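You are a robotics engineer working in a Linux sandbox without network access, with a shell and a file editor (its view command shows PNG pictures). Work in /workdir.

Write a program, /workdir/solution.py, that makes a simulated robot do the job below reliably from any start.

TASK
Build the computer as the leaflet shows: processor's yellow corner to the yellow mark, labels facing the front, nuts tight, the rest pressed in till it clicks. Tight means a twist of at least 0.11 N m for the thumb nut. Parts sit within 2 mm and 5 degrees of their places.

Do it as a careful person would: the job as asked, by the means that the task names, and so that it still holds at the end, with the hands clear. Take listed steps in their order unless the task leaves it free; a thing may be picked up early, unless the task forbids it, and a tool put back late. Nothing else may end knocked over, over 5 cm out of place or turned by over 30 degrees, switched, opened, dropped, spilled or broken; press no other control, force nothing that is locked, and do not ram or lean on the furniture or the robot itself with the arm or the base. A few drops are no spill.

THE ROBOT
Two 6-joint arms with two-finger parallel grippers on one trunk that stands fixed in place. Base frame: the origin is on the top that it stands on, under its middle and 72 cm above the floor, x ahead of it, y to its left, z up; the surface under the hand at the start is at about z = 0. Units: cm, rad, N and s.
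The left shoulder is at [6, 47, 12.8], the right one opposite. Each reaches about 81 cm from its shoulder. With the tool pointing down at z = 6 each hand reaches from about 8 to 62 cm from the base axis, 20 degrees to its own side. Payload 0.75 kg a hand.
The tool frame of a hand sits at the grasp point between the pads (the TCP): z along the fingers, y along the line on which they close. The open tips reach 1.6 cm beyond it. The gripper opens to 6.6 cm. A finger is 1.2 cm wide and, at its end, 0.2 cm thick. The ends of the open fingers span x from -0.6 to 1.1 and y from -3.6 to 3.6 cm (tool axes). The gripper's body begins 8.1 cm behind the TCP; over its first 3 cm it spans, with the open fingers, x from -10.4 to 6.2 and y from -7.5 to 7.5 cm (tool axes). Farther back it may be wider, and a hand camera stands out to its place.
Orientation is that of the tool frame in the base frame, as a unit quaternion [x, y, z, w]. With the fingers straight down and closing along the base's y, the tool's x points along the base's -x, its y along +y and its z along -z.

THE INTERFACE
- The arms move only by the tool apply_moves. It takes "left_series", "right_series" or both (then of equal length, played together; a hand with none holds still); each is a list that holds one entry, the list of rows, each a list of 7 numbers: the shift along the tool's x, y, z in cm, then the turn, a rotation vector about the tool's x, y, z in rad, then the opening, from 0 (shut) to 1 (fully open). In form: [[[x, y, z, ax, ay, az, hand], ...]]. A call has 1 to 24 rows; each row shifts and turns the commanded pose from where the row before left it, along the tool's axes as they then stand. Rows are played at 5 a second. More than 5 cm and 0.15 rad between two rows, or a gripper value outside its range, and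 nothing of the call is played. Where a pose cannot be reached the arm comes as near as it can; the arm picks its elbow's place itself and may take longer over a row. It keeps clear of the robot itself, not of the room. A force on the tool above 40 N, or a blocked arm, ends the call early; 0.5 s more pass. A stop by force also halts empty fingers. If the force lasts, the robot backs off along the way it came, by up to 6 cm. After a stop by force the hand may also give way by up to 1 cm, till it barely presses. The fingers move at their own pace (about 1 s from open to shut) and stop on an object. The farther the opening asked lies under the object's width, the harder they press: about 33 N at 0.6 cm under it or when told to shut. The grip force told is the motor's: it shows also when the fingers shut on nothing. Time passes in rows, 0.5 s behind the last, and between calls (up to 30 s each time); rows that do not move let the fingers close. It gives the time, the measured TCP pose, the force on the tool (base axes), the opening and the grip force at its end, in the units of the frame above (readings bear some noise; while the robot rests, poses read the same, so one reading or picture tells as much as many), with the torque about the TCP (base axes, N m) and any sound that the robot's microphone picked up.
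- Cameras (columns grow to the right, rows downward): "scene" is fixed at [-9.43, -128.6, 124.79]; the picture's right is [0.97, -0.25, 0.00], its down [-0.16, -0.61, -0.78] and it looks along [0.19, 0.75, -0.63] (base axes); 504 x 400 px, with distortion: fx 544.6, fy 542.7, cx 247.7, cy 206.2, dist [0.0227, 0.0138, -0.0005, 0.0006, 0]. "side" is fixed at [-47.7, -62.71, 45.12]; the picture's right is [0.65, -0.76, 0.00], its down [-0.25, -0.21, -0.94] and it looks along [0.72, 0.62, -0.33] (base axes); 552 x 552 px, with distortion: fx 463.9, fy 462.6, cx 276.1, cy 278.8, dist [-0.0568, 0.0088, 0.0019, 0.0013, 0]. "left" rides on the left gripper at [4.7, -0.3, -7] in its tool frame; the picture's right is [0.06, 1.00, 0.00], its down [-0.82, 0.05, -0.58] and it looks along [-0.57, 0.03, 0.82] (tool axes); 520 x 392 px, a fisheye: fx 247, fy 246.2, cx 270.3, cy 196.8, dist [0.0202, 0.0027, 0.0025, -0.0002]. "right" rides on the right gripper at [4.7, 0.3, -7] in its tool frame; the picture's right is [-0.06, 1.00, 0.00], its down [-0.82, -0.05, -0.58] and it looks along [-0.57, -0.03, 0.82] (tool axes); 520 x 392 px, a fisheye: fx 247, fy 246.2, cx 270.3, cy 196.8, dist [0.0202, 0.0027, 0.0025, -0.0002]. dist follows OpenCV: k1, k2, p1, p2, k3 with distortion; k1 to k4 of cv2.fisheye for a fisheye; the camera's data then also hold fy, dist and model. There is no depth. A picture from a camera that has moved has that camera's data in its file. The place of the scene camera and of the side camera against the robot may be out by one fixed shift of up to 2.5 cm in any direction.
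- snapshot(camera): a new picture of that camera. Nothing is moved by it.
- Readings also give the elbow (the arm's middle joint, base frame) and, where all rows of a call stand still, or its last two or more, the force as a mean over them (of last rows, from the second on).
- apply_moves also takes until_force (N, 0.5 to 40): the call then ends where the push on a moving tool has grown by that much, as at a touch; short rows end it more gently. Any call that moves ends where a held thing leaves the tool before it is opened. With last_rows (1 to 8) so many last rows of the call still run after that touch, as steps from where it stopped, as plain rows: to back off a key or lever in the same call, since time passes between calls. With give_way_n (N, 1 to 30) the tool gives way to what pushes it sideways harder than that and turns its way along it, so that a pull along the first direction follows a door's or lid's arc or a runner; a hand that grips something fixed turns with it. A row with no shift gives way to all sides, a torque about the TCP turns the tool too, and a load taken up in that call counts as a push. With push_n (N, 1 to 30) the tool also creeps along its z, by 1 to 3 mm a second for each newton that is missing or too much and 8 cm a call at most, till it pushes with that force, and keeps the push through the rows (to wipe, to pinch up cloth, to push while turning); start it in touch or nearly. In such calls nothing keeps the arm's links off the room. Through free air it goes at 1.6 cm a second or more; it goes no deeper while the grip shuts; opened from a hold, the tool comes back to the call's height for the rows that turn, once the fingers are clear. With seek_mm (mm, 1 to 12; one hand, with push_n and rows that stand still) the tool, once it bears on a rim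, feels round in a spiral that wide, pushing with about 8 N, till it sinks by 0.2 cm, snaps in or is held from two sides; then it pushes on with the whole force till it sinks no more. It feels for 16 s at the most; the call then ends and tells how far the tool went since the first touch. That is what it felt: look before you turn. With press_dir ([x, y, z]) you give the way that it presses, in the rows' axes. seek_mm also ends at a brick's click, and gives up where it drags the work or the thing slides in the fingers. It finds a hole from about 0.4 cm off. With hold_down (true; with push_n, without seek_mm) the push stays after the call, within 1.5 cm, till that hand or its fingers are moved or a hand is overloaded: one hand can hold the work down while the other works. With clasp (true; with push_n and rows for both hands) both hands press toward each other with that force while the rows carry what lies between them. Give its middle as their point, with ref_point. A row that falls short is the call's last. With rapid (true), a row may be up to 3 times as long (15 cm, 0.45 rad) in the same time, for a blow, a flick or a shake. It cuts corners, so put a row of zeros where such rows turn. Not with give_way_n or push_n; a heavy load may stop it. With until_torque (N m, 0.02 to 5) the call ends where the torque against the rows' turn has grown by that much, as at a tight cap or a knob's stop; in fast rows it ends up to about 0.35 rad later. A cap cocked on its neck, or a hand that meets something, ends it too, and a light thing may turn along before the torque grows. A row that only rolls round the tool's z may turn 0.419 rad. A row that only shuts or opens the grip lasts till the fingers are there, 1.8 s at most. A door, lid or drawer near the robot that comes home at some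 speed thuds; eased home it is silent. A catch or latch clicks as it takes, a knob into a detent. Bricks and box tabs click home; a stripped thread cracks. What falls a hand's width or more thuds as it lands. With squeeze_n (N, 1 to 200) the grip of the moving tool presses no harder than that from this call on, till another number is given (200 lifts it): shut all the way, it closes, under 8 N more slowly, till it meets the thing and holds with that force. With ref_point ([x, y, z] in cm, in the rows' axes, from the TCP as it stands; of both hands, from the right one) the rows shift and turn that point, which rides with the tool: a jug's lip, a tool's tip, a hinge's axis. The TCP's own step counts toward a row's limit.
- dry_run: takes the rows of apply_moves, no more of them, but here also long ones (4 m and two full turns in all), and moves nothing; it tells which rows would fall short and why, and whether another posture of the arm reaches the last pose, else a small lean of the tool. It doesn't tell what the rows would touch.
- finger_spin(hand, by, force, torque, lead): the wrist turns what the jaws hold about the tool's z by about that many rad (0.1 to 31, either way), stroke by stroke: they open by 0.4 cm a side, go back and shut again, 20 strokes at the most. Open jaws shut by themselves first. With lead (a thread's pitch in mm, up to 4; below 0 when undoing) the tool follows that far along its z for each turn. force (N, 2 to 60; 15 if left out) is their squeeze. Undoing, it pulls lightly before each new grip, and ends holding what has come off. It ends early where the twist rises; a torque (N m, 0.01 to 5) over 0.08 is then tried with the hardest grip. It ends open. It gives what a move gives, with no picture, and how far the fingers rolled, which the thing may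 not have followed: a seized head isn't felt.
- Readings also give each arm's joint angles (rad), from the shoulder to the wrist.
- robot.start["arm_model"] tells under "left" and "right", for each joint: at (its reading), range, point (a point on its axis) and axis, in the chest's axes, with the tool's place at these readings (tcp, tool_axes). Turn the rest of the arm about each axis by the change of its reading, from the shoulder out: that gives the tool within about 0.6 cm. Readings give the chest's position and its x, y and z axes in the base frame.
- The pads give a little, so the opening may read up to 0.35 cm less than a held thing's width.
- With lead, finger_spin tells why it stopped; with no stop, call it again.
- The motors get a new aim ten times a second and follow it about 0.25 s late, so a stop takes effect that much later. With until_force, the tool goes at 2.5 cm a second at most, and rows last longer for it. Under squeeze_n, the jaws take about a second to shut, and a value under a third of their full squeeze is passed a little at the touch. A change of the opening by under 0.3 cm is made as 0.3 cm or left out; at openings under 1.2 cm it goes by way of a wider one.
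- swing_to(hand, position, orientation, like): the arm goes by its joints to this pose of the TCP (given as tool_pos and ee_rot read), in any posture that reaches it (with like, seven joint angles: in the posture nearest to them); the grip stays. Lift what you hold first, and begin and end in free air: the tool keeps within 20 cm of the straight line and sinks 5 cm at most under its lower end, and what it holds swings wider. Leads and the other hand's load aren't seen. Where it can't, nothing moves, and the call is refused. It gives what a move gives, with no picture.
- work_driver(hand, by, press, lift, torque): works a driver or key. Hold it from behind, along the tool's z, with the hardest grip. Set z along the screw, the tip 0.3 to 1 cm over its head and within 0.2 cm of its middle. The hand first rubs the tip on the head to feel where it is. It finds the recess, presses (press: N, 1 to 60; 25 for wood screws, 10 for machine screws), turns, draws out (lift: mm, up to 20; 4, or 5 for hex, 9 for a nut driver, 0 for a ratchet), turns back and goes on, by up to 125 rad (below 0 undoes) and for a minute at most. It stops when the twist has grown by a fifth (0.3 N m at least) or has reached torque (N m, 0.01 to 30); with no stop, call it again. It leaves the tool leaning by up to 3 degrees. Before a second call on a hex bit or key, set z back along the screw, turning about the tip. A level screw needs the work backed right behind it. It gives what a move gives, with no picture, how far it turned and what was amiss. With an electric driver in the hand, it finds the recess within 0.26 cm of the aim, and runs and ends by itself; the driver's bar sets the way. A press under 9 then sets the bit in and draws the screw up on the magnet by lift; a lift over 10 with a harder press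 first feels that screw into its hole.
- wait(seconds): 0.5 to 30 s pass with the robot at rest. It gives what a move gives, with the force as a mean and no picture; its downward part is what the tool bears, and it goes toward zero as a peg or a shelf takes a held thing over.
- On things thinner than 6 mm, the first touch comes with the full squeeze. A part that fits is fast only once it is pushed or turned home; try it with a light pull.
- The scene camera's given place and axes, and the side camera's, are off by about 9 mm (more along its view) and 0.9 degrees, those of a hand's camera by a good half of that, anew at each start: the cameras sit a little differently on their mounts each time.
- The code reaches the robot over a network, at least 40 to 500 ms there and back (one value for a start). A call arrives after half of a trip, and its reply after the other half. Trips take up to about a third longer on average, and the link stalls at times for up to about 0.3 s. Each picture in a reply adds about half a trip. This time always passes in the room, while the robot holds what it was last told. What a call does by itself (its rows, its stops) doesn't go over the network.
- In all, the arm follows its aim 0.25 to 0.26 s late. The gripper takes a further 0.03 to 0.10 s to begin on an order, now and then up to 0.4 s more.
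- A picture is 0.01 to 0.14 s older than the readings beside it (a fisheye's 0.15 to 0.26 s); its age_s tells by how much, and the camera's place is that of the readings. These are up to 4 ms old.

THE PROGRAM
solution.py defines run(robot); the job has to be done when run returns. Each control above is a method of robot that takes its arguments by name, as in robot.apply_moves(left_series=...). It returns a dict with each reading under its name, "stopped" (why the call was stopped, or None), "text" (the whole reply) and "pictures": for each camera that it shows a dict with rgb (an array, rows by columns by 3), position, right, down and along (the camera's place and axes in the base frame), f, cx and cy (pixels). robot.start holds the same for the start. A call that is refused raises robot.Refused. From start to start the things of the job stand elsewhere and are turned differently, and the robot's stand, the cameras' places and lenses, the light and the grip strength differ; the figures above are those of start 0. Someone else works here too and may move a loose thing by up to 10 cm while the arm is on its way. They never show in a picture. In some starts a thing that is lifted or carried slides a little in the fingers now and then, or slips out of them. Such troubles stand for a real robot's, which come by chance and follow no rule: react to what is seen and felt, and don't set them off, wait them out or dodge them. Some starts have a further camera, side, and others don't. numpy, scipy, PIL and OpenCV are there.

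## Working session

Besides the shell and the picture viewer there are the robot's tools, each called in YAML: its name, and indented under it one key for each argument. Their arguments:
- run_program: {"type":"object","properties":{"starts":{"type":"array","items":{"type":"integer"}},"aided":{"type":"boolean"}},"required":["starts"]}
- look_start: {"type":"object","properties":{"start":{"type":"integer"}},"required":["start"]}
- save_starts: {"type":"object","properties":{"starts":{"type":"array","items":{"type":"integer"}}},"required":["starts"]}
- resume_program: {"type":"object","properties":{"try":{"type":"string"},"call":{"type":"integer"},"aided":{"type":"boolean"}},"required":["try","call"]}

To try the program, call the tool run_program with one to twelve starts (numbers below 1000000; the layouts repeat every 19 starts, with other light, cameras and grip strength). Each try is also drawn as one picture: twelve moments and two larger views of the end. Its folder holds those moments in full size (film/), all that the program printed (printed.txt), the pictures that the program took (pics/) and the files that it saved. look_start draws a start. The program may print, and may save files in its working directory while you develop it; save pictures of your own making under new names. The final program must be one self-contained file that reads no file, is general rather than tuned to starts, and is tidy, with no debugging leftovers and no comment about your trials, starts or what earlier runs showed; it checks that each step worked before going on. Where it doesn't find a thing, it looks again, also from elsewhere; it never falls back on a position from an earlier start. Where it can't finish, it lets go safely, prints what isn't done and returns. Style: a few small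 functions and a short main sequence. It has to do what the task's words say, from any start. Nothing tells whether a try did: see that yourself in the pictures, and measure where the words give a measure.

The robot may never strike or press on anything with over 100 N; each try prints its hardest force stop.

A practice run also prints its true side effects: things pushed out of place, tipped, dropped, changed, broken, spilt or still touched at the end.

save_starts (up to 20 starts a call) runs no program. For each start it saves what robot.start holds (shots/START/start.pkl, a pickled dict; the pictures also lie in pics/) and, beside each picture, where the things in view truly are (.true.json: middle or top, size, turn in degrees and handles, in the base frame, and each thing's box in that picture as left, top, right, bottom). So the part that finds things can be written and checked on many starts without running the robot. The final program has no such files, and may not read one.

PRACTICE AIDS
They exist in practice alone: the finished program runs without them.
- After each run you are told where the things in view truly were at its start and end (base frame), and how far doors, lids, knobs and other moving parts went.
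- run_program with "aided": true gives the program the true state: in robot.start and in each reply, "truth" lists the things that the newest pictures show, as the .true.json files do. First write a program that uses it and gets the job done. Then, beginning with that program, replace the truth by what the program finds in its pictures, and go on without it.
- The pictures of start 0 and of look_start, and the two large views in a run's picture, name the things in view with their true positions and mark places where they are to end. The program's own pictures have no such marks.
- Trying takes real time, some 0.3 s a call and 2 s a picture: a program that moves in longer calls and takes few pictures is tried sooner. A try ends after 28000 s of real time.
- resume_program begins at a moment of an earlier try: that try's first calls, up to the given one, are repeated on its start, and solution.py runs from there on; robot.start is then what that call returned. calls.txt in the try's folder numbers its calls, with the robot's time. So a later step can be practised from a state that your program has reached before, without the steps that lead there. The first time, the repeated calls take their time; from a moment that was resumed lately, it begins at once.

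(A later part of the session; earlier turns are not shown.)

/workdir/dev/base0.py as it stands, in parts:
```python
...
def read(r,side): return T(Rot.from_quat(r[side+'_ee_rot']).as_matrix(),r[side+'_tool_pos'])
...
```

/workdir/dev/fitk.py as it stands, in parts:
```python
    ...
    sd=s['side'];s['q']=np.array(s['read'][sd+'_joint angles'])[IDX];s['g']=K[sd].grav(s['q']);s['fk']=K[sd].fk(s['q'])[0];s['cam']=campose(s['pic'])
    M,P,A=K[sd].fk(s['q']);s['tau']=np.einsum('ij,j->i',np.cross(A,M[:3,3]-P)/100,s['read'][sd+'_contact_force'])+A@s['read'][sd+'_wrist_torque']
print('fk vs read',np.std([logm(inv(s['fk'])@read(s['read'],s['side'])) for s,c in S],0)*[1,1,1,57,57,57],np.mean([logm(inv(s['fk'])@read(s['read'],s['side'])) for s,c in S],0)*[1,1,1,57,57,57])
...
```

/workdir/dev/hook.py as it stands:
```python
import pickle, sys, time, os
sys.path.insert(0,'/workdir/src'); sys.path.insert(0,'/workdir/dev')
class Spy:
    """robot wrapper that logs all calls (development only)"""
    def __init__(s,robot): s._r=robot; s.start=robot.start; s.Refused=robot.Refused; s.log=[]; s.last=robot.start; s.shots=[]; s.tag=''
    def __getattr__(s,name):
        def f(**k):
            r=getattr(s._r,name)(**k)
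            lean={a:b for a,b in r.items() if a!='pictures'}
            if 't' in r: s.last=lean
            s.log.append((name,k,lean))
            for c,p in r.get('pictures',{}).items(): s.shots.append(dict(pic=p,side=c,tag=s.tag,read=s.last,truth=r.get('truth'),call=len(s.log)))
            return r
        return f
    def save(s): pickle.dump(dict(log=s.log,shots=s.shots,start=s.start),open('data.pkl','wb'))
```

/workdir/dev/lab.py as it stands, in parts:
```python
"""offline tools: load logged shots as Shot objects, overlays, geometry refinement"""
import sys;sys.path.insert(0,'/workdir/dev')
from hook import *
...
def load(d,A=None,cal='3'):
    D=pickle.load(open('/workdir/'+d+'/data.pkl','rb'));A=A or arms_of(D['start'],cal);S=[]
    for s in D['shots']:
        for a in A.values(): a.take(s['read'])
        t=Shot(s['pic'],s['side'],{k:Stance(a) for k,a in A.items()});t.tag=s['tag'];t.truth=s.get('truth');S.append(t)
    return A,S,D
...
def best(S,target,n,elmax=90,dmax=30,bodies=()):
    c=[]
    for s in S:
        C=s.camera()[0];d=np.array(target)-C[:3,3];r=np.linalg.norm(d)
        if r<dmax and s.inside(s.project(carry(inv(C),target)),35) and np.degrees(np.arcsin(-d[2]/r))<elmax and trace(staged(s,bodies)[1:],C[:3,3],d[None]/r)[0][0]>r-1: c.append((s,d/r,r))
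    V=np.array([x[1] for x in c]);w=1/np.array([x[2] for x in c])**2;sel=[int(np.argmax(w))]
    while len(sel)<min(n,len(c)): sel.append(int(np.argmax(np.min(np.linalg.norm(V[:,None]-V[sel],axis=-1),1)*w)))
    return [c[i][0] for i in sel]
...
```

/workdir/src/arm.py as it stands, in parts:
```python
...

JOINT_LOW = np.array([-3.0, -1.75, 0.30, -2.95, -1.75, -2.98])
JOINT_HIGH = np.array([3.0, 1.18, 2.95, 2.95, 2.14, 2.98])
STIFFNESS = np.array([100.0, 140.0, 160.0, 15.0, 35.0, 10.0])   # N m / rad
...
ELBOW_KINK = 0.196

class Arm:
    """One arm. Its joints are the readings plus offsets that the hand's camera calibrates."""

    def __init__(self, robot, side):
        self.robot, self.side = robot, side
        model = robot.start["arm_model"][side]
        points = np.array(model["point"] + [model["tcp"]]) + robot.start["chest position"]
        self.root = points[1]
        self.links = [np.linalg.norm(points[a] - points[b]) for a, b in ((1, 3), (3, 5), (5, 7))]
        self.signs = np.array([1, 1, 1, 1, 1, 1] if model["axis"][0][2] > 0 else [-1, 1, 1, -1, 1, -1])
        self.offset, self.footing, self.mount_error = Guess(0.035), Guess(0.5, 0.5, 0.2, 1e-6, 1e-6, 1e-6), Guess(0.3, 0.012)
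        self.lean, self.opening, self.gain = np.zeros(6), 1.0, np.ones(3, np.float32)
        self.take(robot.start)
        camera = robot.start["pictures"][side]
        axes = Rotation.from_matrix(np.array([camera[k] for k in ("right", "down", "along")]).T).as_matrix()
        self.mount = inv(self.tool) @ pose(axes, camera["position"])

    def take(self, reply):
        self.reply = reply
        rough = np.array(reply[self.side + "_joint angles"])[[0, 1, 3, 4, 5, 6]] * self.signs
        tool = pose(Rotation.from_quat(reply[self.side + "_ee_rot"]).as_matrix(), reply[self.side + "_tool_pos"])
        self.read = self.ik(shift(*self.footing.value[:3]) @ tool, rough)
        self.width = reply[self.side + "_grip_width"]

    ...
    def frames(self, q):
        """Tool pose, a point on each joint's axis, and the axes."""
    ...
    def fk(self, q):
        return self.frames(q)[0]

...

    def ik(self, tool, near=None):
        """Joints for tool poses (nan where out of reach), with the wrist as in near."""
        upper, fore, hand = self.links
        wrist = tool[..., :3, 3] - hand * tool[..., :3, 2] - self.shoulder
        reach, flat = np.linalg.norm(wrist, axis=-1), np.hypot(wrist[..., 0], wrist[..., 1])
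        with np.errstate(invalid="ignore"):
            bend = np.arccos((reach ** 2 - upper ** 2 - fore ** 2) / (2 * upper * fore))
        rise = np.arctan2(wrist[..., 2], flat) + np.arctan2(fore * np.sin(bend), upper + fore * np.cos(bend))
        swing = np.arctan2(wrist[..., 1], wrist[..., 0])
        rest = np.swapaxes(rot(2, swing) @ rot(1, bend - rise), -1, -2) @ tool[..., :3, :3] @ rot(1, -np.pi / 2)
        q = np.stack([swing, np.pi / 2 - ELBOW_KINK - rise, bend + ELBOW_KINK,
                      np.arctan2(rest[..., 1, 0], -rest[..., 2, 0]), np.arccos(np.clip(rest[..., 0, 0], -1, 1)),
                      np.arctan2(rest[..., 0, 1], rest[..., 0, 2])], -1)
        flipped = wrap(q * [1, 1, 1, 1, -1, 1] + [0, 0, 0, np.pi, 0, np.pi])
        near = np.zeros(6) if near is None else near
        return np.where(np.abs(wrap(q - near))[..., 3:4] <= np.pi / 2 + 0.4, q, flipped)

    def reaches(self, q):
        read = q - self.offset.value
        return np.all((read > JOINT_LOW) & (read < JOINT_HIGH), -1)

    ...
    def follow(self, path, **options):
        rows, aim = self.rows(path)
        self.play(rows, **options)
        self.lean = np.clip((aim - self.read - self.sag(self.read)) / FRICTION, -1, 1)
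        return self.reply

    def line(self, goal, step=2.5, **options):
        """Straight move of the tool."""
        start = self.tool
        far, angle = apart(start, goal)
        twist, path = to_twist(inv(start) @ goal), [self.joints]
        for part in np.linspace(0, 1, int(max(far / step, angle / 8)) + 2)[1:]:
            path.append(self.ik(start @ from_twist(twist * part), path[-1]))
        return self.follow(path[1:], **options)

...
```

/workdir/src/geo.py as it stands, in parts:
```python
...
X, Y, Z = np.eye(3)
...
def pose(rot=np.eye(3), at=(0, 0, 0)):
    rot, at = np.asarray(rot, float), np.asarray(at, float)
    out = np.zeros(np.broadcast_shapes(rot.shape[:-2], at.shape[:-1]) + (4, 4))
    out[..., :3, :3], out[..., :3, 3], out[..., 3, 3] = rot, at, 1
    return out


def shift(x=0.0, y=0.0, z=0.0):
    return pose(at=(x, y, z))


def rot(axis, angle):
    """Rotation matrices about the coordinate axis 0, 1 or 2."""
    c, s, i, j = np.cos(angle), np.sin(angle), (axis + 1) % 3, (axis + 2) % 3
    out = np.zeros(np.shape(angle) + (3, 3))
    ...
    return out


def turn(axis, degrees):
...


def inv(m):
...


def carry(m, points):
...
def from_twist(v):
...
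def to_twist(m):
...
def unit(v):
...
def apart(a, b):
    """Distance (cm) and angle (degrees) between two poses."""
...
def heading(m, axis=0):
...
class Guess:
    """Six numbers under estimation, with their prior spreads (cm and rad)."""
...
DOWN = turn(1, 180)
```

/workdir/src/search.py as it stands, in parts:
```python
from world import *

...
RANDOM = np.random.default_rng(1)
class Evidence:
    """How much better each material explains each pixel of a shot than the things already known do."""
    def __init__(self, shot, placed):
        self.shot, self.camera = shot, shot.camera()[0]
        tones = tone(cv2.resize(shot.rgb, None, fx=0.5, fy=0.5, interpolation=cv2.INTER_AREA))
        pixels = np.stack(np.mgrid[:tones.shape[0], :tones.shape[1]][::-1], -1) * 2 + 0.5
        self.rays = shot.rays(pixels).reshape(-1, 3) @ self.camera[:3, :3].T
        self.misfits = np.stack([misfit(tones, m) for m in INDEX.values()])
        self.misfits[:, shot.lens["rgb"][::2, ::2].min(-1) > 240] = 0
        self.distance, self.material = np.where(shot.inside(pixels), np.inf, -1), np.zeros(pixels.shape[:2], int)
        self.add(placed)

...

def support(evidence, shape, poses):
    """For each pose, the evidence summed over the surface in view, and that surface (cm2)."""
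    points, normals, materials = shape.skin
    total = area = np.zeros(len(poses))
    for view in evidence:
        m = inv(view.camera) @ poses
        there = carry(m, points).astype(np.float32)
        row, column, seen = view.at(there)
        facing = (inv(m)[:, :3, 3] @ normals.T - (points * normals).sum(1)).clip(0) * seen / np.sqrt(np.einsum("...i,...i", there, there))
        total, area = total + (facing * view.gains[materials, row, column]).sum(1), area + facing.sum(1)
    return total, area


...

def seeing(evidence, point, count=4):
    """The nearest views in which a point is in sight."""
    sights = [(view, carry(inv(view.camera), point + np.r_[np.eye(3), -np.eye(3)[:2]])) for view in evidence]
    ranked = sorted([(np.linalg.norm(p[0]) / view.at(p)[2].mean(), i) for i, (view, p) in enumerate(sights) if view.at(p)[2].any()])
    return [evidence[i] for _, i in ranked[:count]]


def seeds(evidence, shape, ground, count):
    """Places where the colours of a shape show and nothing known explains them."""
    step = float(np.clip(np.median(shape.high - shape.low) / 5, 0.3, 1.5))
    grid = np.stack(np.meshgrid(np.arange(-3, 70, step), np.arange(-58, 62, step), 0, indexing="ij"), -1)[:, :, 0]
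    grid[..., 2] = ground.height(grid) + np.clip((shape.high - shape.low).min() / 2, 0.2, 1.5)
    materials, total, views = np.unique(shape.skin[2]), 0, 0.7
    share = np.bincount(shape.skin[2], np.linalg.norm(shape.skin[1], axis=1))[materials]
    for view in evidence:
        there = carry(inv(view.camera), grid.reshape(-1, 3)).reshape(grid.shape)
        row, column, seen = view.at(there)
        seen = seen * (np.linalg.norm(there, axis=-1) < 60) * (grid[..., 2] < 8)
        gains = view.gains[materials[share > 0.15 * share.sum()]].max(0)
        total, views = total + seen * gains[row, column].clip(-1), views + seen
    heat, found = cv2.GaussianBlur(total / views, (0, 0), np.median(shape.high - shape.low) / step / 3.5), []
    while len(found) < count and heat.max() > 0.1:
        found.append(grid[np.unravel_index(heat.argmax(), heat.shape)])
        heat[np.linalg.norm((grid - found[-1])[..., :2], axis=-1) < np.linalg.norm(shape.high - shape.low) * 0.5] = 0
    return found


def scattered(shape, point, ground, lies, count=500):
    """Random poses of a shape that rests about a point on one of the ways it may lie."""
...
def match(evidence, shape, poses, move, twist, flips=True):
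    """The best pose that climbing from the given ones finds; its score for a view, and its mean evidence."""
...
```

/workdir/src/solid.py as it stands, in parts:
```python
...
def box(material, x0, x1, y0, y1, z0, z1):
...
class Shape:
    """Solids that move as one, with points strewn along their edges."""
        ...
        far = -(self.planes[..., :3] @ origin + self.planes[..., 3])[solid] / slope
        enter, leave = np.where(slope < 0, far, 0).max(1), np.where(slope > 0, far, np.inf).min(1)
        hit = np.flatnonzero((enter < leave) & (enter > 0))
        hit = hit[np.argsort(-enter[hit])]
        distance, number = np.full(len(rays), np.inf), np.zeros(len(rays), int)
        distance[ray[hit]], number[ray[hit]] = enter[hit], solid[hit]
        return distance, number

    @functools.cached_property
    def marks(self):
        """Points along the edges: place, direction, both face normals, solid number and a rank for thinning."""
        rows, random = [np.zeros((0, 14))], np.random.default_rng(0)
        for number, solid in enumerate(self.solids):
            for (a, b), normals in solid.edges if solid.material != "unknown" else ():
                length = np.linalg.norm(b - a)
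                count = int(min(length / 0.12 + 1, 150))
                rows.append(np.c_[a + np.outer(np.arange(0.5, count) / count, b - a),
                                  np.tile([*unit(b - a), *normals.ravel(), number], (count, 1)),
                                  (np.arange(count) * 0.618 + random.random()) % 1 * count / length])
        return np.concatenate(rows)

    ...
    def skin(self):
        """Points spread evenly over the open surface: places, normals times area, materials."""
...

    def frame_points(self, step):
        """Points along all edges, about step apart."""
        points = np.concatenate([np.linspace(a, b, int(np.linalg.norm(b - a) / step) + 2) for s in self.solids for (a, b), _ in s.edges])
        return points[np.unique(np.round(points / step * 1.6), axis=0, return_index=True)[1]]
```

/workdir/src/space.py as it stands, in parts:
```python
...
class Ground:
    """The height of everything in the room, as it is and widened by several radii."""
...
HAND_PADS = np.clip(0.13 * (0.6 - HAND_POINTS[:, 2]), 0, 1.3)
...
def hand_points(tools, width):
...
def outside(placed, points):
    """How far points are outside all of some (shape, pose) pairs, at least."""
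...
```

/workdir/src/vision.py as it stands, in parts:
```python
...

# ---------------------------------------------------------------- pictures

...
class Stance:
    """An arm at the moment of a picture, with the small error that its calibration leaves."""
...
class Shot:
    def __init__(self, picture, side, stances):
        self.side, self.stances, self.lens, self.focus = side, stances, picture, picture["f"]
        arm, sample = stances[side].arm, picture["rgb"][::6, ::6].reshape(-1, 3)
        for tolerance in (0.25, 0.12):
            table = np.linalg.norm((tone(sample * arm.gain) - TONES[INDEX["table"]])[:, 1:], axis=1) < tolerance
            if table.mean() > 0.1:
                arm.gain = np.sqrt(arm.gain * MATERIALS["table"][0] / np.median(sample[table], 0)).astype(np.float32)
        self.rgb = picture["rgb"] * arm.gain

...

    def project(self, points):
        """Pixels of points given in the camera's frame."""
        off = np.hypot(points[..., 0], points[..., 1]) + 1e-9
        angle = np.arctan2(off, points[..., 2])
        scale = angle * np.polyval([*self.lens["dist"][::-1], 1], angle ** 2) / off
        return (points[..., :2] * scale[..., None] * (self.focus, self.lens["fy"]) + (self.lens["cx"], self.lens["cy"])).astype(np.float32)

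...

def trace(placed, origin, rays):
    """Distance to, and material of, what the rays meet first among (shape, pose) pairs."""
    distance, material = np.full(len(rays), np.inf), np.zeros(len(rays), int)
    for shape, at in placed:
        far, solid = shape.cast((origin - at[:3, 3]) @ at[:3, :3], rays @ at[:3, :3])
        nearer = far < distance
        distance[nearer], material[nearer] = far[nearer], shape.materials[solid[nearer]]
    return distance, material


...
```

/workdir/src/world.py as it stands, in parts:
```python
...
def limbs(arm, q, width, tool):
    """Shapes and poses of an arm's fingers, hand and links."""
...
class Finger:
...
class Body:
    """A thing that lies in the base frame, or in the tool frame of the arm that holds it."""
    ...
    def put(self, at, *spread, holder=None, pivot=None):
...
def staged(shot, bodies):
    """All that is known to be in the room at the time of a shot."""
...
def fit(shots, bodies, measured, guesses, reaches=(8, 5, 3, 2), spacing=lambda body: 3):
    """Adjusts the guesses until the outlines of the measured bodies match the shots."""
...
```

```bash
cd /workdir; python3 - <<'E'
import re
v=open('src/vision.py').read()
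a=v.index('    def project(self, points):');b=v.index('def trace(')
v=v[:a].rstrip()+'\n\n\n'+v[b:]
v=v.replace('self.side, self.stances, self.lens, self.focus = side, stances, picture, picture["f"]','self.side, self.stances, self.lens = side, stances, stances[side].arm.lens')
v=v.replace('self.rgb = picture["rgb"] * arm.gain','self.rgb, self.glare = picture["rgb"] * arm.gain, picture["rgb"].min(-1) > 240')
def lens(t): return re.sub(r'(shot|\bs)\.(project|inside|rays|focus)\b',r'\1.lens.\2',t)
open('src/vision.py','w').write(lens(v))
s=lens(open('src/search.py').read()).replace('shot.lens["rgb"][::2, ::2].min(-1) > 240','shot.glare[::2, ::2]')
s=s.replace('''def support(evidence, shape, poses):
    """For each pose, the evidence summed over the surface in view, and that surface (cm2)."""''','''def support(evidence, shape, poses):
    """For each pose, the evidence summed over the surface in view, and that surface (cm2 at the views' ranges)."""''')
s=s.replace("    for view in evidence:\n        m = inv","    for view, far in evidence:\n        m = inv")
s=s.replace("* seen / np.sqrt(np.einsum(\"...i,...i\", there, there))","* seen * far ** 2 * np.einsum(\"...i,...i\", there, there) ** -1.5")
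a=s.index('def seeing');b=s.index('def seeds')
s=s[:a]+'''def seeing(evidence, point, count=4):
    """The nearest views in which a point is in sight, with their ranges."""
    found = []
    for view in evidence:
        there = carry(inv(view.camera), point + np.r_[np.eye(3), -np.eye(3)[:2]])
        found.append((view, np.linalg.norm(there.mean(0)), view.at(there)[2].mean()))
    return [(view, far) for view, far, share in sorted(found, key=lambda f: f[1] / (f[2] + 1e-6))[:count] if share]


'''+s[b:]
open('src/search.py','w').write(s)
l=lens(open('dev/lab.py').read()).replace('from world import *','from space import *').replace("staged(s,bodies)[1:]","staged(s,bodies)");open('dev/lab.py','w').write(l)
a=open('src/arm.py').read()
a=a.replace('''class Arm:''','''class Lens:
    """A hand's fisheye camera."""

    def __init__(self, picture):
        self.focus, self.scale, self.centre = picture["f"], (picture["f"], picture["fy"]), (picture["cx"], picture["cy"])
        self.bend, self.size = [*picture["dist"][::-1], 1], np.array(picture["rgb"].shape[1::-1])

    def project(self, points):
        off = np.hypot(points[..., :1], points[..., 1:2]) + 1e-9
        angle = np.arctan2(off, points[..., 2:])
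        return (points[..., :2] * (angle * np.polyval(self.bend, angle ** 2) / off) * self.scale + self.centre).astype(np.float32)

    def rays(self, pixels):
        flat = (pixels - self.centre) / self.scale
        off = angle = np.linalg.norm(flat, axis=-1, keepdims=True) + 1e-9
        for _ in range(5):
            angle = off / np.polyval(self.bend, angle ** 2)
        return np.concatenate([flat * np.sin(angle) / off, np.cos(angle)], -1)

    def inside(self, pixels, margin=3):
        lit = np.linalg.norm(pixels - self.centre, axis=-1) < 1.06 * self.focus - margin
        return lit & np.all((pixels > margin) & (pixels < self.size - 1 - margin), -1)


class Arm:''')
a=a.replace('''        self.mount = inv(self.tool) @ pose(axes, camera["position"])''','''        self.mount, self.lens, self.load = inv(self.tool) @ pose(axes, camera["position"]), Lens(camera), None''')
a=a.replace('''        rough = np.array(reply[self.side + "_joint angles"])[[0, 1, 3, 4, 5, 6]] * self.signs
''','').replace("@ tool, rough)","@ tool)")
a=a.replace('''        self.signs = np.array([1, 1, 1, 1, 1, 1] if model["axis"][0][2] > 0 else [-1, 1, 1, -1, 1, -1])
''','')
a=a.replace('''    def ik(self, tool, near=None):
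        """Joints for tool poses (nan where out of reach), with the wrist as in near."""''','''    def ik(self, tool):
        """Joints for tool poses (nan where out of reach), with the elbow up and the wrist not flipped."""''')
i=a.index('        q = np.stack([swing');j=a.index('    def reaches')
a=a[:i]+'''        return np.stack([swing, np.pi / 2 - ELBOW_KINK - rise, bend + ELBOW_KINK,
                         np.arctan2(rest[..., 1, 0], -rest[..., 2, 0]), np.arccos(np.clip(rest[..., 0, 0], -1, 1)),
                         np.arctan2(rest[..., 0, 1], rest[..., 0, 2])], -1)

'''+a[j:]
a=a.replace("JOINT_LOW = np.array([-3.0, -1.75, 0.30, -2.95, -1.75, -2.98])","JOINT_LOW = np.array([-3.0, -1.75, 0.45, -2.9, 0.25, -2.95])").replace("JOINT_HIGH = np.array([3.0, 1.18, 2.95, 2.95, 2.14, 2.98])","JOINT_HIGH = np.array([3.0, 1.18, 2.9, 2.9, 2.12, 2.95])")
a=a[:a.index('    def line(')]+'''    def straight(self, goal, step=2.5, start=None):
        """Joints along the straight way to a tool pose."""
        start = self.tool if start is None else start
        far, angle = apart(start, goal)
        twist = to_twist(inv(start) @ goal)
        return self.ik(np.array([start @ from_twist(twist * part) for part in np.linspace(0, 1, int(max(far / step, angle / 8)) + 2)[1:]]))

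    def line(self, goal, step=2.5, **options):
        return self.follow(self.straight(goal, step), **options)

    def swept(self, a, b, step=3.5):
        """Joints along an even turn of all joints."""
        coarse = self.fk(np.linspace(a, b, 6))[:, :3, 3]
        count = max(5 * np.linalg.norm(np.diff(coarse, axis=0), axis=1).max() / step, np.abs(b - a).max() / 0.12)
        return np.linspace(a, b, int(count) + 2)[1:]
'''
open('src/arm.py','w').write(a)
E
cat > src/cell.py <<'E'
from space import *


# ---------------------------------------------------------------- the work cell: what is known, and moving and looking in it

class Trouble(Exception):
    """A step did not work out."""


class Cell:
    def __init__(self, robot):
        self.robot, self.arms = robot, [Arm(robot, side) for side in ("left", "right")]
        self.fingers = {arm: [Finger(arm.side, sign) for sign in (1, -1)] for arm in self.arms}
        self.stand, self.desk, self.leaflet, self.board, self.tray, self.rack, self.haze = self.bodies = [
            Body(name, shape) for name, shape in dict(stand=STAND, desk=DESK, leaflet=LEAFLET, board=BOARD, tray=TRAY, rack=RACK, haze=HAZE).items()]
        self.stand.put(np.eye(4), 1)
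        self.mapped = None, None

    def other(self, arm):
        return self.arms[arm is self.arms[0]]

    def lying(self, but=()):
        return [(body.shape, body.at) for body in self.bodies if body.base is not None and not body.holder and body not in but]

    def ground(self, but=()):
        placed = self.lying(but)
        key = np.round([at for _, at in placed], 2).tobytes()
        if key != self.mapped[0]:
            self.mapped = key, Ground(placed)
        return self.mapped[1]

    def figure(self, arm, q=None):
        """An arm and its load as (shape, pose) pairs."""
        q = arm.joints if q is None else q
        tool = arm.fk(q)
        return limbs(arm, q, arm.width, tool) + ([(arm.load.shape, tool @ arm.load.at)] if arm.load else [])

    def room(self, arm, q, ground, width=None, others=None, drop=0.0):
        """For each row of joints, how far the arm and its load stay from the room and from the other arm."""
        tools, joints, _ = arm.frames(q)
        forearm = joints[:, 2:3] + np.linspace(0, 1, 9)[:, None] * (joints[:, 3:4] - joints[:, 2:3])
        points, pads = [hand_points(tools, arm.width if width is None else width), forearm], [HAND_PADS, np.full(9, 2.0)]
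        if arm.load:
            points.append(carry(tools @ arm.load.at, arm.load.shape.hull_points))
            pads.append(np.zeros(points[-1].shape[1]))
        points, pads = np.concatenate(points, 1), np.concatenate(pads)
        out = (ground.room(points - np.reshape(drop, (-1, 1, 1)) * Z) - pads).min(1)
        around = forearm[:, None] + 2.5 * np.r_[np.eye(3), -Z[None]][:, None]
        out = np.minimum(out, ground.room(around).min((1, 2)) - 1.5)
        others = self.figure(self.other(arm)) if others is None else others
        if others:
            out = np.minimum(out, np.minimum((outside(others, points) - pads).min(1), outside(others, forearm).min(1) - 5))
        return out

    def route(self, arm, goal, but=()):
        """A free way of the joints to the goal, by way of raised poses where needed; None if there is none."""
        ground, ends = self.ground(but), np.array([arm.joints, goal])
        tools, tight = arm.fk(ends), self.room(arm, ends, ground)
        stops = [[q] for q in ends]
        for tool, vias in zip(tools, stops):
            back = unit((arm.shoulder - tool[:3, 3]) * (1, 1, 0))
            tries = arm.ik(np.array([shift(*(up * Z + inward * back - out * tool[:3, 2])) @ tool for up, inward, out in (
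                (5, 0, 0), (0, 0, 5), (10, 0, 0), (8, 4, 0), (16, 0, 0), (14, 8, 0), (5, 0, 10), (22, 10, 0), (10, 18, 0))]))
            vias += list(tries[arm.reaches(tries)])

        @functools.cache
        def free(a, b):
            path = arm.swept(np.array(a), np.array(b), 1.5)
            spots = arm.fk(path)[:, :3, 3]
            gone = np.linalg.norm(spots[:, None] - tools[:, :3, 3], axis=-1) + 6 * np.abs(path[:, None] - ends).max(-1)
            return np.all(self.room(arm, path, ground, drop=np.minimum(0.25 * gone.min(1), 2.5)) > np.minimum((tight + 0.05 * gone).min(1) - 0.2, 1.0))

        ways = [[ends[0], a, b, goal] for a in stops[0] for b in stops[1]] + [[ends[0], a, arm.ik(park(arm)), b, goal] for a in stops[0] for b in stops[1]]
        for way in sorted(ways, key=lambda way: np.abs(np.diff(way, axis=0) * (3, 3, 3, 1, 1, 1)).max(1).sum()):
            legs = [(a, b) for a, b in itertools.pairwise(way) if np.any(a != b)]
            if all(free(tuple(a), tuple(b)) for a, b in legs):
                return np.concatenate([part for a, b in legs for part in (arm.swept(a, b), [b])] or [[goal]])
        return None

    def go(self, arm, goal, but=()):
        path = self.route(arm, goal, but)
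        if path is None:
            self.clear_away(self.other(arm))
            path = self.route(arm, goal, but)
        if path is None:
            raise Trouble(f"no free way for the {arm.side} arm")
        if arm.follow(path)["stopped"]:
            raise Trouble(f"the {arm.side} arm was stopped: {arm.reply['stopped']}")

    def clear_away(self, arm):
        path = self.route(arm, arm.ik(park(arm)))
        if path is not None and apart(arm.tool, park(arm))[0] > 2:
            arm.follow(path)

    def shoot(self, *arms):
        reply = self.robot.wait(seconds=0.5)
        for arm in self.arms:
            arm.take(reply)
        stances = {arm.side: Stance(arm) for arm in self.arms}
        return [Shot(self.robot.snapshot(camera=arm.side)["pictures"][arm.side], arm.side, stances) for arm in arms]

    def viewpoints(self, arm, targets, near, far, others, count=70, lowest=22):
        """Joints of random free poses whose camera looks at one of the targets."""
        n = 2500
        look = np.einsum("nij,njk->nik", rot(1, RANDOM.uniform(-0.75, -0.1, n)), rot(0, RANDOM.uniform(-0.2, 0.2, n)))[..., 2]
        turned = rot(2, RANDOM.uniform(-np.pi, np.pi, n)) @ rot(1, RANDOM.uniform(-1.1, 0.9, n)) @ rot(0, RANDOM.normal(0, 0.3, n)) @ DOWN[:3, :3]
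        reach = (turned @ (arm.mount[:3, 3] + look * RANDOM.uniform(near, far, (n, 1)))[..., None])[..., 0]
        q = arm.ik(pose(turned, targets[RANDOM.integers(len(targets), size=n)] - reach))
        q = q[arm.reaches(q) & (np.abs(q[:, 3]) < 1.9) & ((turned @ look[..., None])[:, 2, 0] < -np.sin(np.radians(lowest)))][:4 * count]
        return q[self.room(arm, q, self.ground(), others=others, drop=1.5) > 1.0][:count] if len(q) else q

    def in_sight(self, arm, q, points, placed):
        """Which of the points the camera would see with the arm at q."""
        camera = arm.fk(q) @ arm.mount
        sight = points - camera[:3, 3]
        far = np.linalg.norm(sight, axis=1)
        free = trace(placed + self.figure(arm, q)[:3], camera[:3, 3], sight / far[:, None])[0] > far - 0.3
        return free & arm.lens.inside(arm.lens.project(sight @ camera[:3, :3]), 15), sight

    def visit(self, arm, choices, merits):
        """Goes to the best of the poses that has a free way, and takes a picture there."""
        for q in choices[np.argsort(merits)[::-1][:6]]:
            if self.route(arm, q) is not None:
                self.go(arm, q)
                return self.shoot(arm)[0]
        raise Trouble(f"no place for the {arm.side} camera to look from")


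def park(arm):
    side = np.sign(arm.root[1])
    return shift(27, 40 * side, 24) @ turn(2, -50 * side) @ DOWN


HAZE = Shape(box("unknown", -5, 75, -60, 60, 0, 13))
E
cat > src/survey.py <<'E'
from cell import *


# ---------------------------------------------------------------- calibrating on the board and surveying the table

def furnish(cell, board):
    cell.desk.put(board, 1e-3)
    cell.leaflet.put(board @ shift(19.8, 6.6), 2, 2, 0.05, 0.002, 0.002, 0.05)


def known(cell, but=()):
    return [body for body in cell.bodies if body.base is not None and body is not cell.haze and body not in but]


def agreement(outlines):
    """The share of the expected edge points that were found in their places."""
    return np.mean(np.concatenate([np.abs(outline.found) < 1.2 for outline in outlines] + [[False]]))


def sight_board(cell, shot):
    """Finds the board in a shot of an arm not yet calibrated; gives its pose as that camera has it, or None."""
    floor = [(DESK, shift(34, 0, -5))]
    evidence, ground = [Evidence(shot, floor + staged(shot, []))], Ground([])
    starts = [scattered(BOARD, point, ground, np.eye(4)[None]) for point in seeds(evidence, BOARD, ground, 2)]
    found = [match(evidence, BOARD, poses, 2.5, 0.12) for poses in starts]
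    at, _, quality = max(found, key=lambda f: f[1], default=(None, 0, 0))
    return at if quality > 1.2 else None


def align(cell, shot, at):
    """Corrects a shot's stance by the board, which it seems to see at the given pose."""
    stance = shot.stances[shot.side]
    tool, spread = stance.tool()[0], stance.error.spread
    stance.error.value, stance.error.spread = to_twist(inv(tool) @ cell.board.at @ inv(at) @ tool), Guess(5, 0.2).spread
    outlines = fit([shot], known(cell), [cell.board], [], (16, 11, 7, 4, 3), lambda body: 5)[0]
    stance.error.spread = spread
    return agreement(outlines) > 0.55 and sum(len(outline.marks) for outline in outlines) > 150


def calibrate(cell, shots, marks, reaches=(4, 3)):
    """Fits both arms' offsets and the marks' poses to the shots."""
    guesses = [guess for arm in cell.arms for guess in (arm.offset, arm.footing, arm.mount_error)]
    measured = marks + [finger for arm in cell.arms for finger in cell.fingers[arm]]
    return fit(shots, known(cell), measured, guesses + [body.error for body in marks], reaches, lambda body: 6)[0]


def board_shots(cell, arm, shots):
    """Looks at the board from poses that differ in every joint, calibrating as it goes."""
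    cell.clear_away(cell.other(arm))
    used = []
    for attempt in range(14):
        centre = cell.board.at if used or cell.board.base is not None else shift(31, 2) @ shift(*RANDOM.normal(size=2) * 2 * attempt)
        choices = cell.viewpoints(arm, carry(centre, [(0, 3, 2)]), *((17, 28) if used else (30, 34)), None, lowest=35 if used else 55)
        points = carry(centre, BOARD.skin[0][BOARD.skin[1][:, 2] > 0])
        share = np.array([cell.in_sight(arm, q, points, [])[0].mean() for q in choices])
        fresh = np.abs((choices[:, None] - (used or [arm.joints])) * (3, 2, 2, 1.5, 1.5, 0.8)).sum(-1).min(1)
        shot = cell.visit(arm, choices, np.minimum(share, 0.7) * 12 + (fresh if used else -0.2 * fresh))
        at = cell.board.at if len(used) > 1 else sight_board(cell, shot)
        if at is not None and cell.board.base is None:
            cell.board.put(shift(*at[:2, 3]) @ turn(2, heading(at)), 5, 5, 0.03, 0.001, 0.001, 0.2)
            furnish(cell, cell.board.at)
        if at is not None and align(cell, shot, at):
            used.append(arm.joints)
            shots.append(shot)
            calibrate(cell, shots, [cell.board], (4,))
            furnish(cell, cell.board.at)
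        elif not shots:
            cell.board.base = None
        if len(used) == 5:
            return
    raise Trouble("the board was not found")


def table_shots(cell, arm, region, count, near=24, far=32):
    """Pictures that between them show the points of a region, from more than one side if they can."""
    placed = cell.lying([cell.haze]) + cell.figure(cell.other(arm))
    choices = cell.viewpoints(arm, region, near, far, None, 110, 50)
    worth = []
    for q in choices:
        seen, sight = cell.in_sight(arm, q, region, placed)
        worth.append(seen * np.clip((50 - np.linalg.norm(sight, axis=1)) / 15, 0, 1) * (unit(sight)[:, 2] < -0.5))
    worth, have, shots = np.array(worth), np.zeros(len(region)), []
    for _ in range(count):
        merits = (0.4 ** have - 0.4 ** (have + worth)).sum(1)
        shots.append(cell.visit(arm, choices, merits * (1 - 0.04 * np.abs(choices - arm.joints).max(1))))
        have += worth[np.abs(choices - arm.joints).sum(1).argmin()]
    return shots


def half_table(arm):
    region = np.stack(np.meshgrid(np.arange(3, 66, 4.0), np.arange(-2, 57, 4.0) * np.sign(arm.root[1]), 1.5), -1).reshape(-1, 3)
    return region[np.linalg.norm((region - arm.root)[:, :2], axis=1) > 12]
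E
python3 - <<'E'
s=open('/workdir/src/solid.py').read()
s=s.replace('''    def frame_points(self, step):''','''    @functools.cached_property
    def hull_points(self):
        return self.frame_points(np.clip((self.high - self.low).max() / 8, 0.5, 1.2))

    def frame_points(self, step):''')
open('/workdir/src/solid.py','w').write(s)
E
cat > solution.py <<'E'
import sys; sys.path.insert(0,'/workdir/dev')
from hook import *
from survey import *
def run(robot):
    r=Spy(robot);cell=Cell(r);t=time.time()
    try:
        cell.haze.put(np.eye(4),1);furnish(cell,shift(29,1));shots=[]
        for arm in cell.arms[::-1]:
            r.tag='board';board_shots(cell,arm,shots);print(arm.side,len(r.shots),round(time.time()-t),round(time.process_time()))
            r.tag='table';table_shots(cell,arm,half_table(arm),6)
        print(cell.board.at[:3,3].round(2),round(time.time()-t),arm.reply['t'])
        for a in cell.arms: print(np.degrees(a.offset.value).round(1),a.footing.value[:3].round(2),a.mount_error.value[:3].round(2))
    finally: r.save()
E
```

```text
(no output)
```

run_program:
  starts: [11,14]
  aided: true

```text
start 11: the program crashed; ended at 0 s after 0 calls; force stops 0; side effects: none; picture: runs/009_start11/film.png
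truly, at the start (base frame, cm): processor middle [21.2, -18.5, 1.5], turned -11.0 degrees; heat sink middle [43.5, -27.0, 1.8], turned -63.0 degrees; thumb nut middle [27.3, -15.7, 1.5], turned -37.0 degrees; thumb nut middle [27.2, -20.2, 2.6], turned -91.0 degrees; thumb nut middle [27.1, -23.7, 2.6], turned -91.0 degrees; thumb nut middle [27.0, -27.2, 2.6], turned -91.0 degrees; cooling fan middle [10.3, 5.2, 0.8], turned -104.0 degrees; memory stick middle [31.7, 32.9, 2.3], turned -27.0 degrees; memory stick middle [29.7, 28.9, 2.3], turned -27.0 degrees; graphics card middle [36.2, 42.0, 4.1], turned -117.0 degrees; network card middle [30.8, 39.9, 2.9], turned -94.0 degrees; disk drive middle [30.9, -31.3, 5.6], turned -91.0 degrees; disk drive middle [35.5, -31.4, 5.6], turned -91.0 degrees; coin cell middle [21.0, -23.3, 1.5], turned -91.0 degrees; beeper middle [17.3, -42.0, 0.6], turned -127.0 degrees; parts holder middle [28.5, -25.2, 1.3], turned -91.0 degrees
truly, at the end (base frame, cm): processor middle [21.2, -18.5, 1.5], turned -11.0 degrees; heat sink middle [43.5, -27.0, 1.8], turned -63.0 degrees; thumb nut middle [27.3, -15.7, 1.5], turned -37.0 degrees; thumb nut middle [27.2, -20.2, 2.6], turned -91.0 degrees; thumb nut middle [27.1, -23.7, 2.6], turned -91.0 degrees; thumb nut middle [27.0, -27.2, 2.6], turned -91.0 degrees; cooling fan middle [10.3, 5.2, 0.8], turned -104.0 degrees; memory stick middle [31.7, 32.9, 2.3], turned -27.0 degrees; memory stick middle [29.7, 28.9, 2.3], turned -27.0 degrees; graphics card middle [36.2, 42.0, 4.1], turned -117.0 degrees; network card middle [30.8, 39.9, 2.9], turned -94.0 degrees; disk drive middle [30.9, -31.3, 5.6], turned -91.0 degrees; disk drive middle [35.5, -31.4, 5.6], turned -91.0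 degrees; coin cell middle [21.0, -23.3, 1.5], turned -91.0 degrees; beeper middle [17.3, -42.0, 0.6], turned -127.0 degrees; parts holder middle [28.5, -25.2, 1.3], turned -91.0 degrees
Traceback (most recent call last):
  File "solution.py", line 9, in run
    r.tag='board';board_shots(cell,arm,shots);print(arm.side,len(r.shots),round(time.time()-t),round(time.process_time()))
                  ~~~~~~~~~~~^^^^^^^^^^^^^^^^
  File "/workdir/src/survey.py", line 57, in board_shots
    shot = cell.visit(arm, choices, np.minimum(share, 0.7) * 12 + (fresh if used else -0.2 * fresh))
  File "/workdir/src/cell.py", line 126, in visit
    raise Trouble(f"no place for the {arm.side} camera to look from")
cell.Trouble: no place for the right camera to look from

start 14: the program crashed; ended at 0 s after 0 calls; force stops 0; side effects: none; picture: runs/009_start14/film.png
truly, at the start (base frame, cm): processor middle [23.1, -21.8, 1.5], turned -1.0 degrees; heat sink middle [53.3, -38.7, 1.7], turned 47.0 degrees; thumb nut middle [28.7, -17.2, 1.5], turned 155.0 degrees; thumb nut middle [29.3, -22.3, 2.6], turned -81.0 degrees; thumb nut middle [29.8, -25.8, 2.6], turned -81.0 degrees; thumb nut middle [30.4, -29.2, 2.6], turned -81.0 degrees; cooling fan middle [25.5, -36.6, 1.4], turned -22.0 degrees; memory stick middle [30.1, 35.5, 2.3], turned 25.0 degrees; memory stick middle [32.0, 31.4, 2.3], turned 25.0 degrees; graphics card middle [25.9, 44.7, 4.1], turned -65.0 degrees; network card middle [28.5, 40.5, 3.7], turned -65.0 degrees; disk drive middle [34.9, -32.6, 5.6], turned -81.0 degrees; disk drive middle [39.5, -31.8, 5.6], turned -81.0 degrees; coin cell middle [23.8, -26.5, 1.5], turned -81.0 degrees; beeper middle [16.3, -2.4, 0.6], turned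 178.0 degrees; mainboard frame middle [33.8, 4.0, 2.5], turned -90.0 degrees
truly, at the end (base frame, cm): processor middle [23.1, -21.8, 1.5], turned -1.0 degrees; heat sink middle [53.3, -38.7, 1.7], turned 47.0 degrees; thumb nut middle [28.7, -17.2, 1.5], turned 155.0 degrees; thumb nut middle [29.3, -22.3, 2.6], turned -81.0 degrees; thumb nut middle [29.8, -25.8, 2.6], turned -81.0 degrees; thumb nut middle [30.4, -29.2, 2.6], turned -81.0 degrees; cooling fan middle [25.5, -36.6, 1.4], turned -22.0 degrees; memory stick middle [30.1, 35.5, 2.3], turned 25.0 degrees; memory stick middle [32.0, 31.4, 2.3], turned 25.0 degrees; graphics card middle [25.9, 44.7, 4.1], turned -65.0 degrees; network card middle [28.5, 40.5, 3.7], turned -65.0 degrees; disk drive middle [34.9, -32.6, 5.6], turned -81.0 degrees; disk drive middle [39.5, -31.8, 5.6], turned -81.0 degrees; coin cell middle [23.8, -26.5, 1.5], turned -81.0 degrees; beeper middle [16.3, -2.4, 0.6], turned 178.0 degrees; mainboard frame middle [33.8, 4.0, 2.5], turned -90.0 degrees
Traceback (most recent call last):
  File "solution.py", line 9, in run
    r.tag='board';board_shots(cell,arm,shots);print(arm.side,len(r.shots),round(time.time()-t),round(time.process_time()))
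                  ~~~~~~~~~~~^^^^^^^^^^^^^^^^
  File "/workdir/src/survey.py", line 57, in board_shots
    shot = cell.visit(arm, choices, np.minimum(share, 0.7) * 12 + (fresh if used else -0.2 * fresh))
  File "/workdir/src/cell.py", line 126, in visit
    raise Trouble(f"no place for the {arm.side} camera to look from")
cell.Trouble: no place for the right camera to look from
```

```bash
cd /workdir; cat > dev/fake.py <<'E'
"""offline stand-in for the robot: kinematics with offsets, own renderer, kinematic grasps (development only)"""
import sys;sys.path.insert(0,'/workdir/dev')
from hook import *
from cell import *
import copy
class Fake:
    class Refused(Exception): pass
    def __init__(s,n,things=None,seed=0):
        s.start=pickle.load(open(f'/workdir/shots/{n}/start.pkl','rb'));s.rng=np.random.default_rng(seed);s.t=0;s.calls=0;s.pics=0
        s.arms={k:Arm(s,k) for k in('left','right')};s.nom={k:Arm(s,k) for k in s.arms};s.cmd={}
        for k,a in s.arms.items():
            a.offset.value=s.rng.normal(size=6)*.025;a.footing.value[:3]=s.rng.normal(size=3)*(.4,.4,.1);a.mount_error.value=s.rng.normal(size=6)*a.mount_error.spread*.7
            s.cmd[k]=a.read+a.sag(a.read)
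        s.bodies=[];s.sound=''
        for name,shape,at in things or [('board',BOARD,shift(33.8,4)),('desk',DESK,shift(33.8,4)),('leaflet',LEAFLET,shift(53.6,10.6)),('stand',STAND,np.eye(4))]:
            b=Body(name,shape);b.put(at,1);s.bodies.append(b)
    def reply(s,stopped=None):
        r=dict(t=s.t,stopped=stopped,text=s.sound);s.sound='';s.calls+=1
        for k,a in s.arms.items():
            T=s.nom[k].fk(a.read);r[k+'_tool_pos']=T[:3,3].tolist();r[k+'_ee_rot']=Rotation.from_matrix(T[:3,:3]).as_quat().tolist();r[k+'_grip_width']=a.width;r[k+'_grip_force']=30*(a.load is not None)
            r[k+'_contact_force']=[0,0,0];r[k+'_wrist_torque']=[0,0,0]
        return r
    def wait(s,seconds): s.t+=seconds;return s.reply()
    def grip(s,a,opening): a.width=opening*6.6
    def step(s,a,q,opt): a.read=q
    def apply_moves(s,**opt):
        for k,a in s.arms.items():
            rows=opt.get(k+'_series',[[]])[0];assert len(rows)<=24
            for row in rows:
                assert np.all(np.isfinite(row)) and np.linalg.norm(row[:3])<=5 and np.linalg.norm(row[3:6])<=.15 and 0<=row[6]<=1,row
                q=s.nom[k].ik(s.nom[k].fk(s.cmd[k])@from_twist(np.array(row[:6])));s.t+=.2
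                if not np.all((q>JOINT_LOW-.2)&(q<JOINT_HIGH+.1)): print('FAKE: row falls short',q);return s.reply('fell short')
                s.cmd[k]=q;e=q-a.sag(q)-a.read;s.step(a,a.read+np.sign(e)*np.clip(np.abs(e)-FRICTION*.9,0,None)+s.rng.normal(size=6)*4e-4*(np.abs(e)>FRICTION),opt);s.grip(a,row[6])
        s.t+=.5;return s.reply()
    def snapshot(s,camera):
        s.pics+=1;a=s.arms[camera];C=a.tool@a.mount@from_twist(a.mount_error.value);px=np.stack(np.mgrid[:392,:520][::-1],-1);rays=a.lens.rays(px).reshape(-1,3)@C[:3,:3].T
        placed=[(b.shape,(b.holder.tool if b.holder else np.eye(4))@b.at) for b in s.bodies]+[p for x in s.arms.values() for p in limbs(x,x.joints,x.width,x.tool)]
        d,m=trace(placed,C[:3,3],rays);col=np.array([v[0] for v in MATERIALS.values()],float);col[0]=(60,58,55);im=col[m];im[np.isinf(d)]=(200,198,190)
        im=cv2.GaussianBlur(im.reshape(392,520,3),(0,0),.7)+s.rng.normal(size=(392,520,3))*3
        return dict(pictures={camera:dict(s.start['pictures'][camera],rgb=im.clip(0,255).astype(np.uint8))})
E
cat > dev/t1.py <<'E'
from fake import *
from survey import *
r=Fake(11);cell=Cell(r);cell.haze.put(np.eye(4),1);furnish(cell,shift(29,1))
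for arm in cell.arms:
    print(arm.tool[:3,3],arm.joints.round(2),arm.reaches(arm.joints),cell.room(arm,arm.joints[None],cell.ground()),arm.ik(park(arm)).round(2),cell.room(arm,arm.ik(park(arm))[None],cell.ground()),cell.route(arm,arm.ik(park(arm))) is not None)
    print(len(cell.viewpoints(arm,np.array([[31,5,2]]),30,34,None,lowest=55)))
E
python3 dev/t1.py
```

```text
[33.36 11.32 24.17] [-0.92  0.34  1.06 -0.    1.76 -0.91] True [1.] [-0.32 -0.45  1.97 -0.    1.62  0.55] [1.] False
0
[ 36.93 -19.28  21.72] [0.73 0.2  1.35 0.   1.61 0.72] True [1.] [ 0.32 -0.45  1.97  0.    1.62 -0.55] [1.] False
0
```

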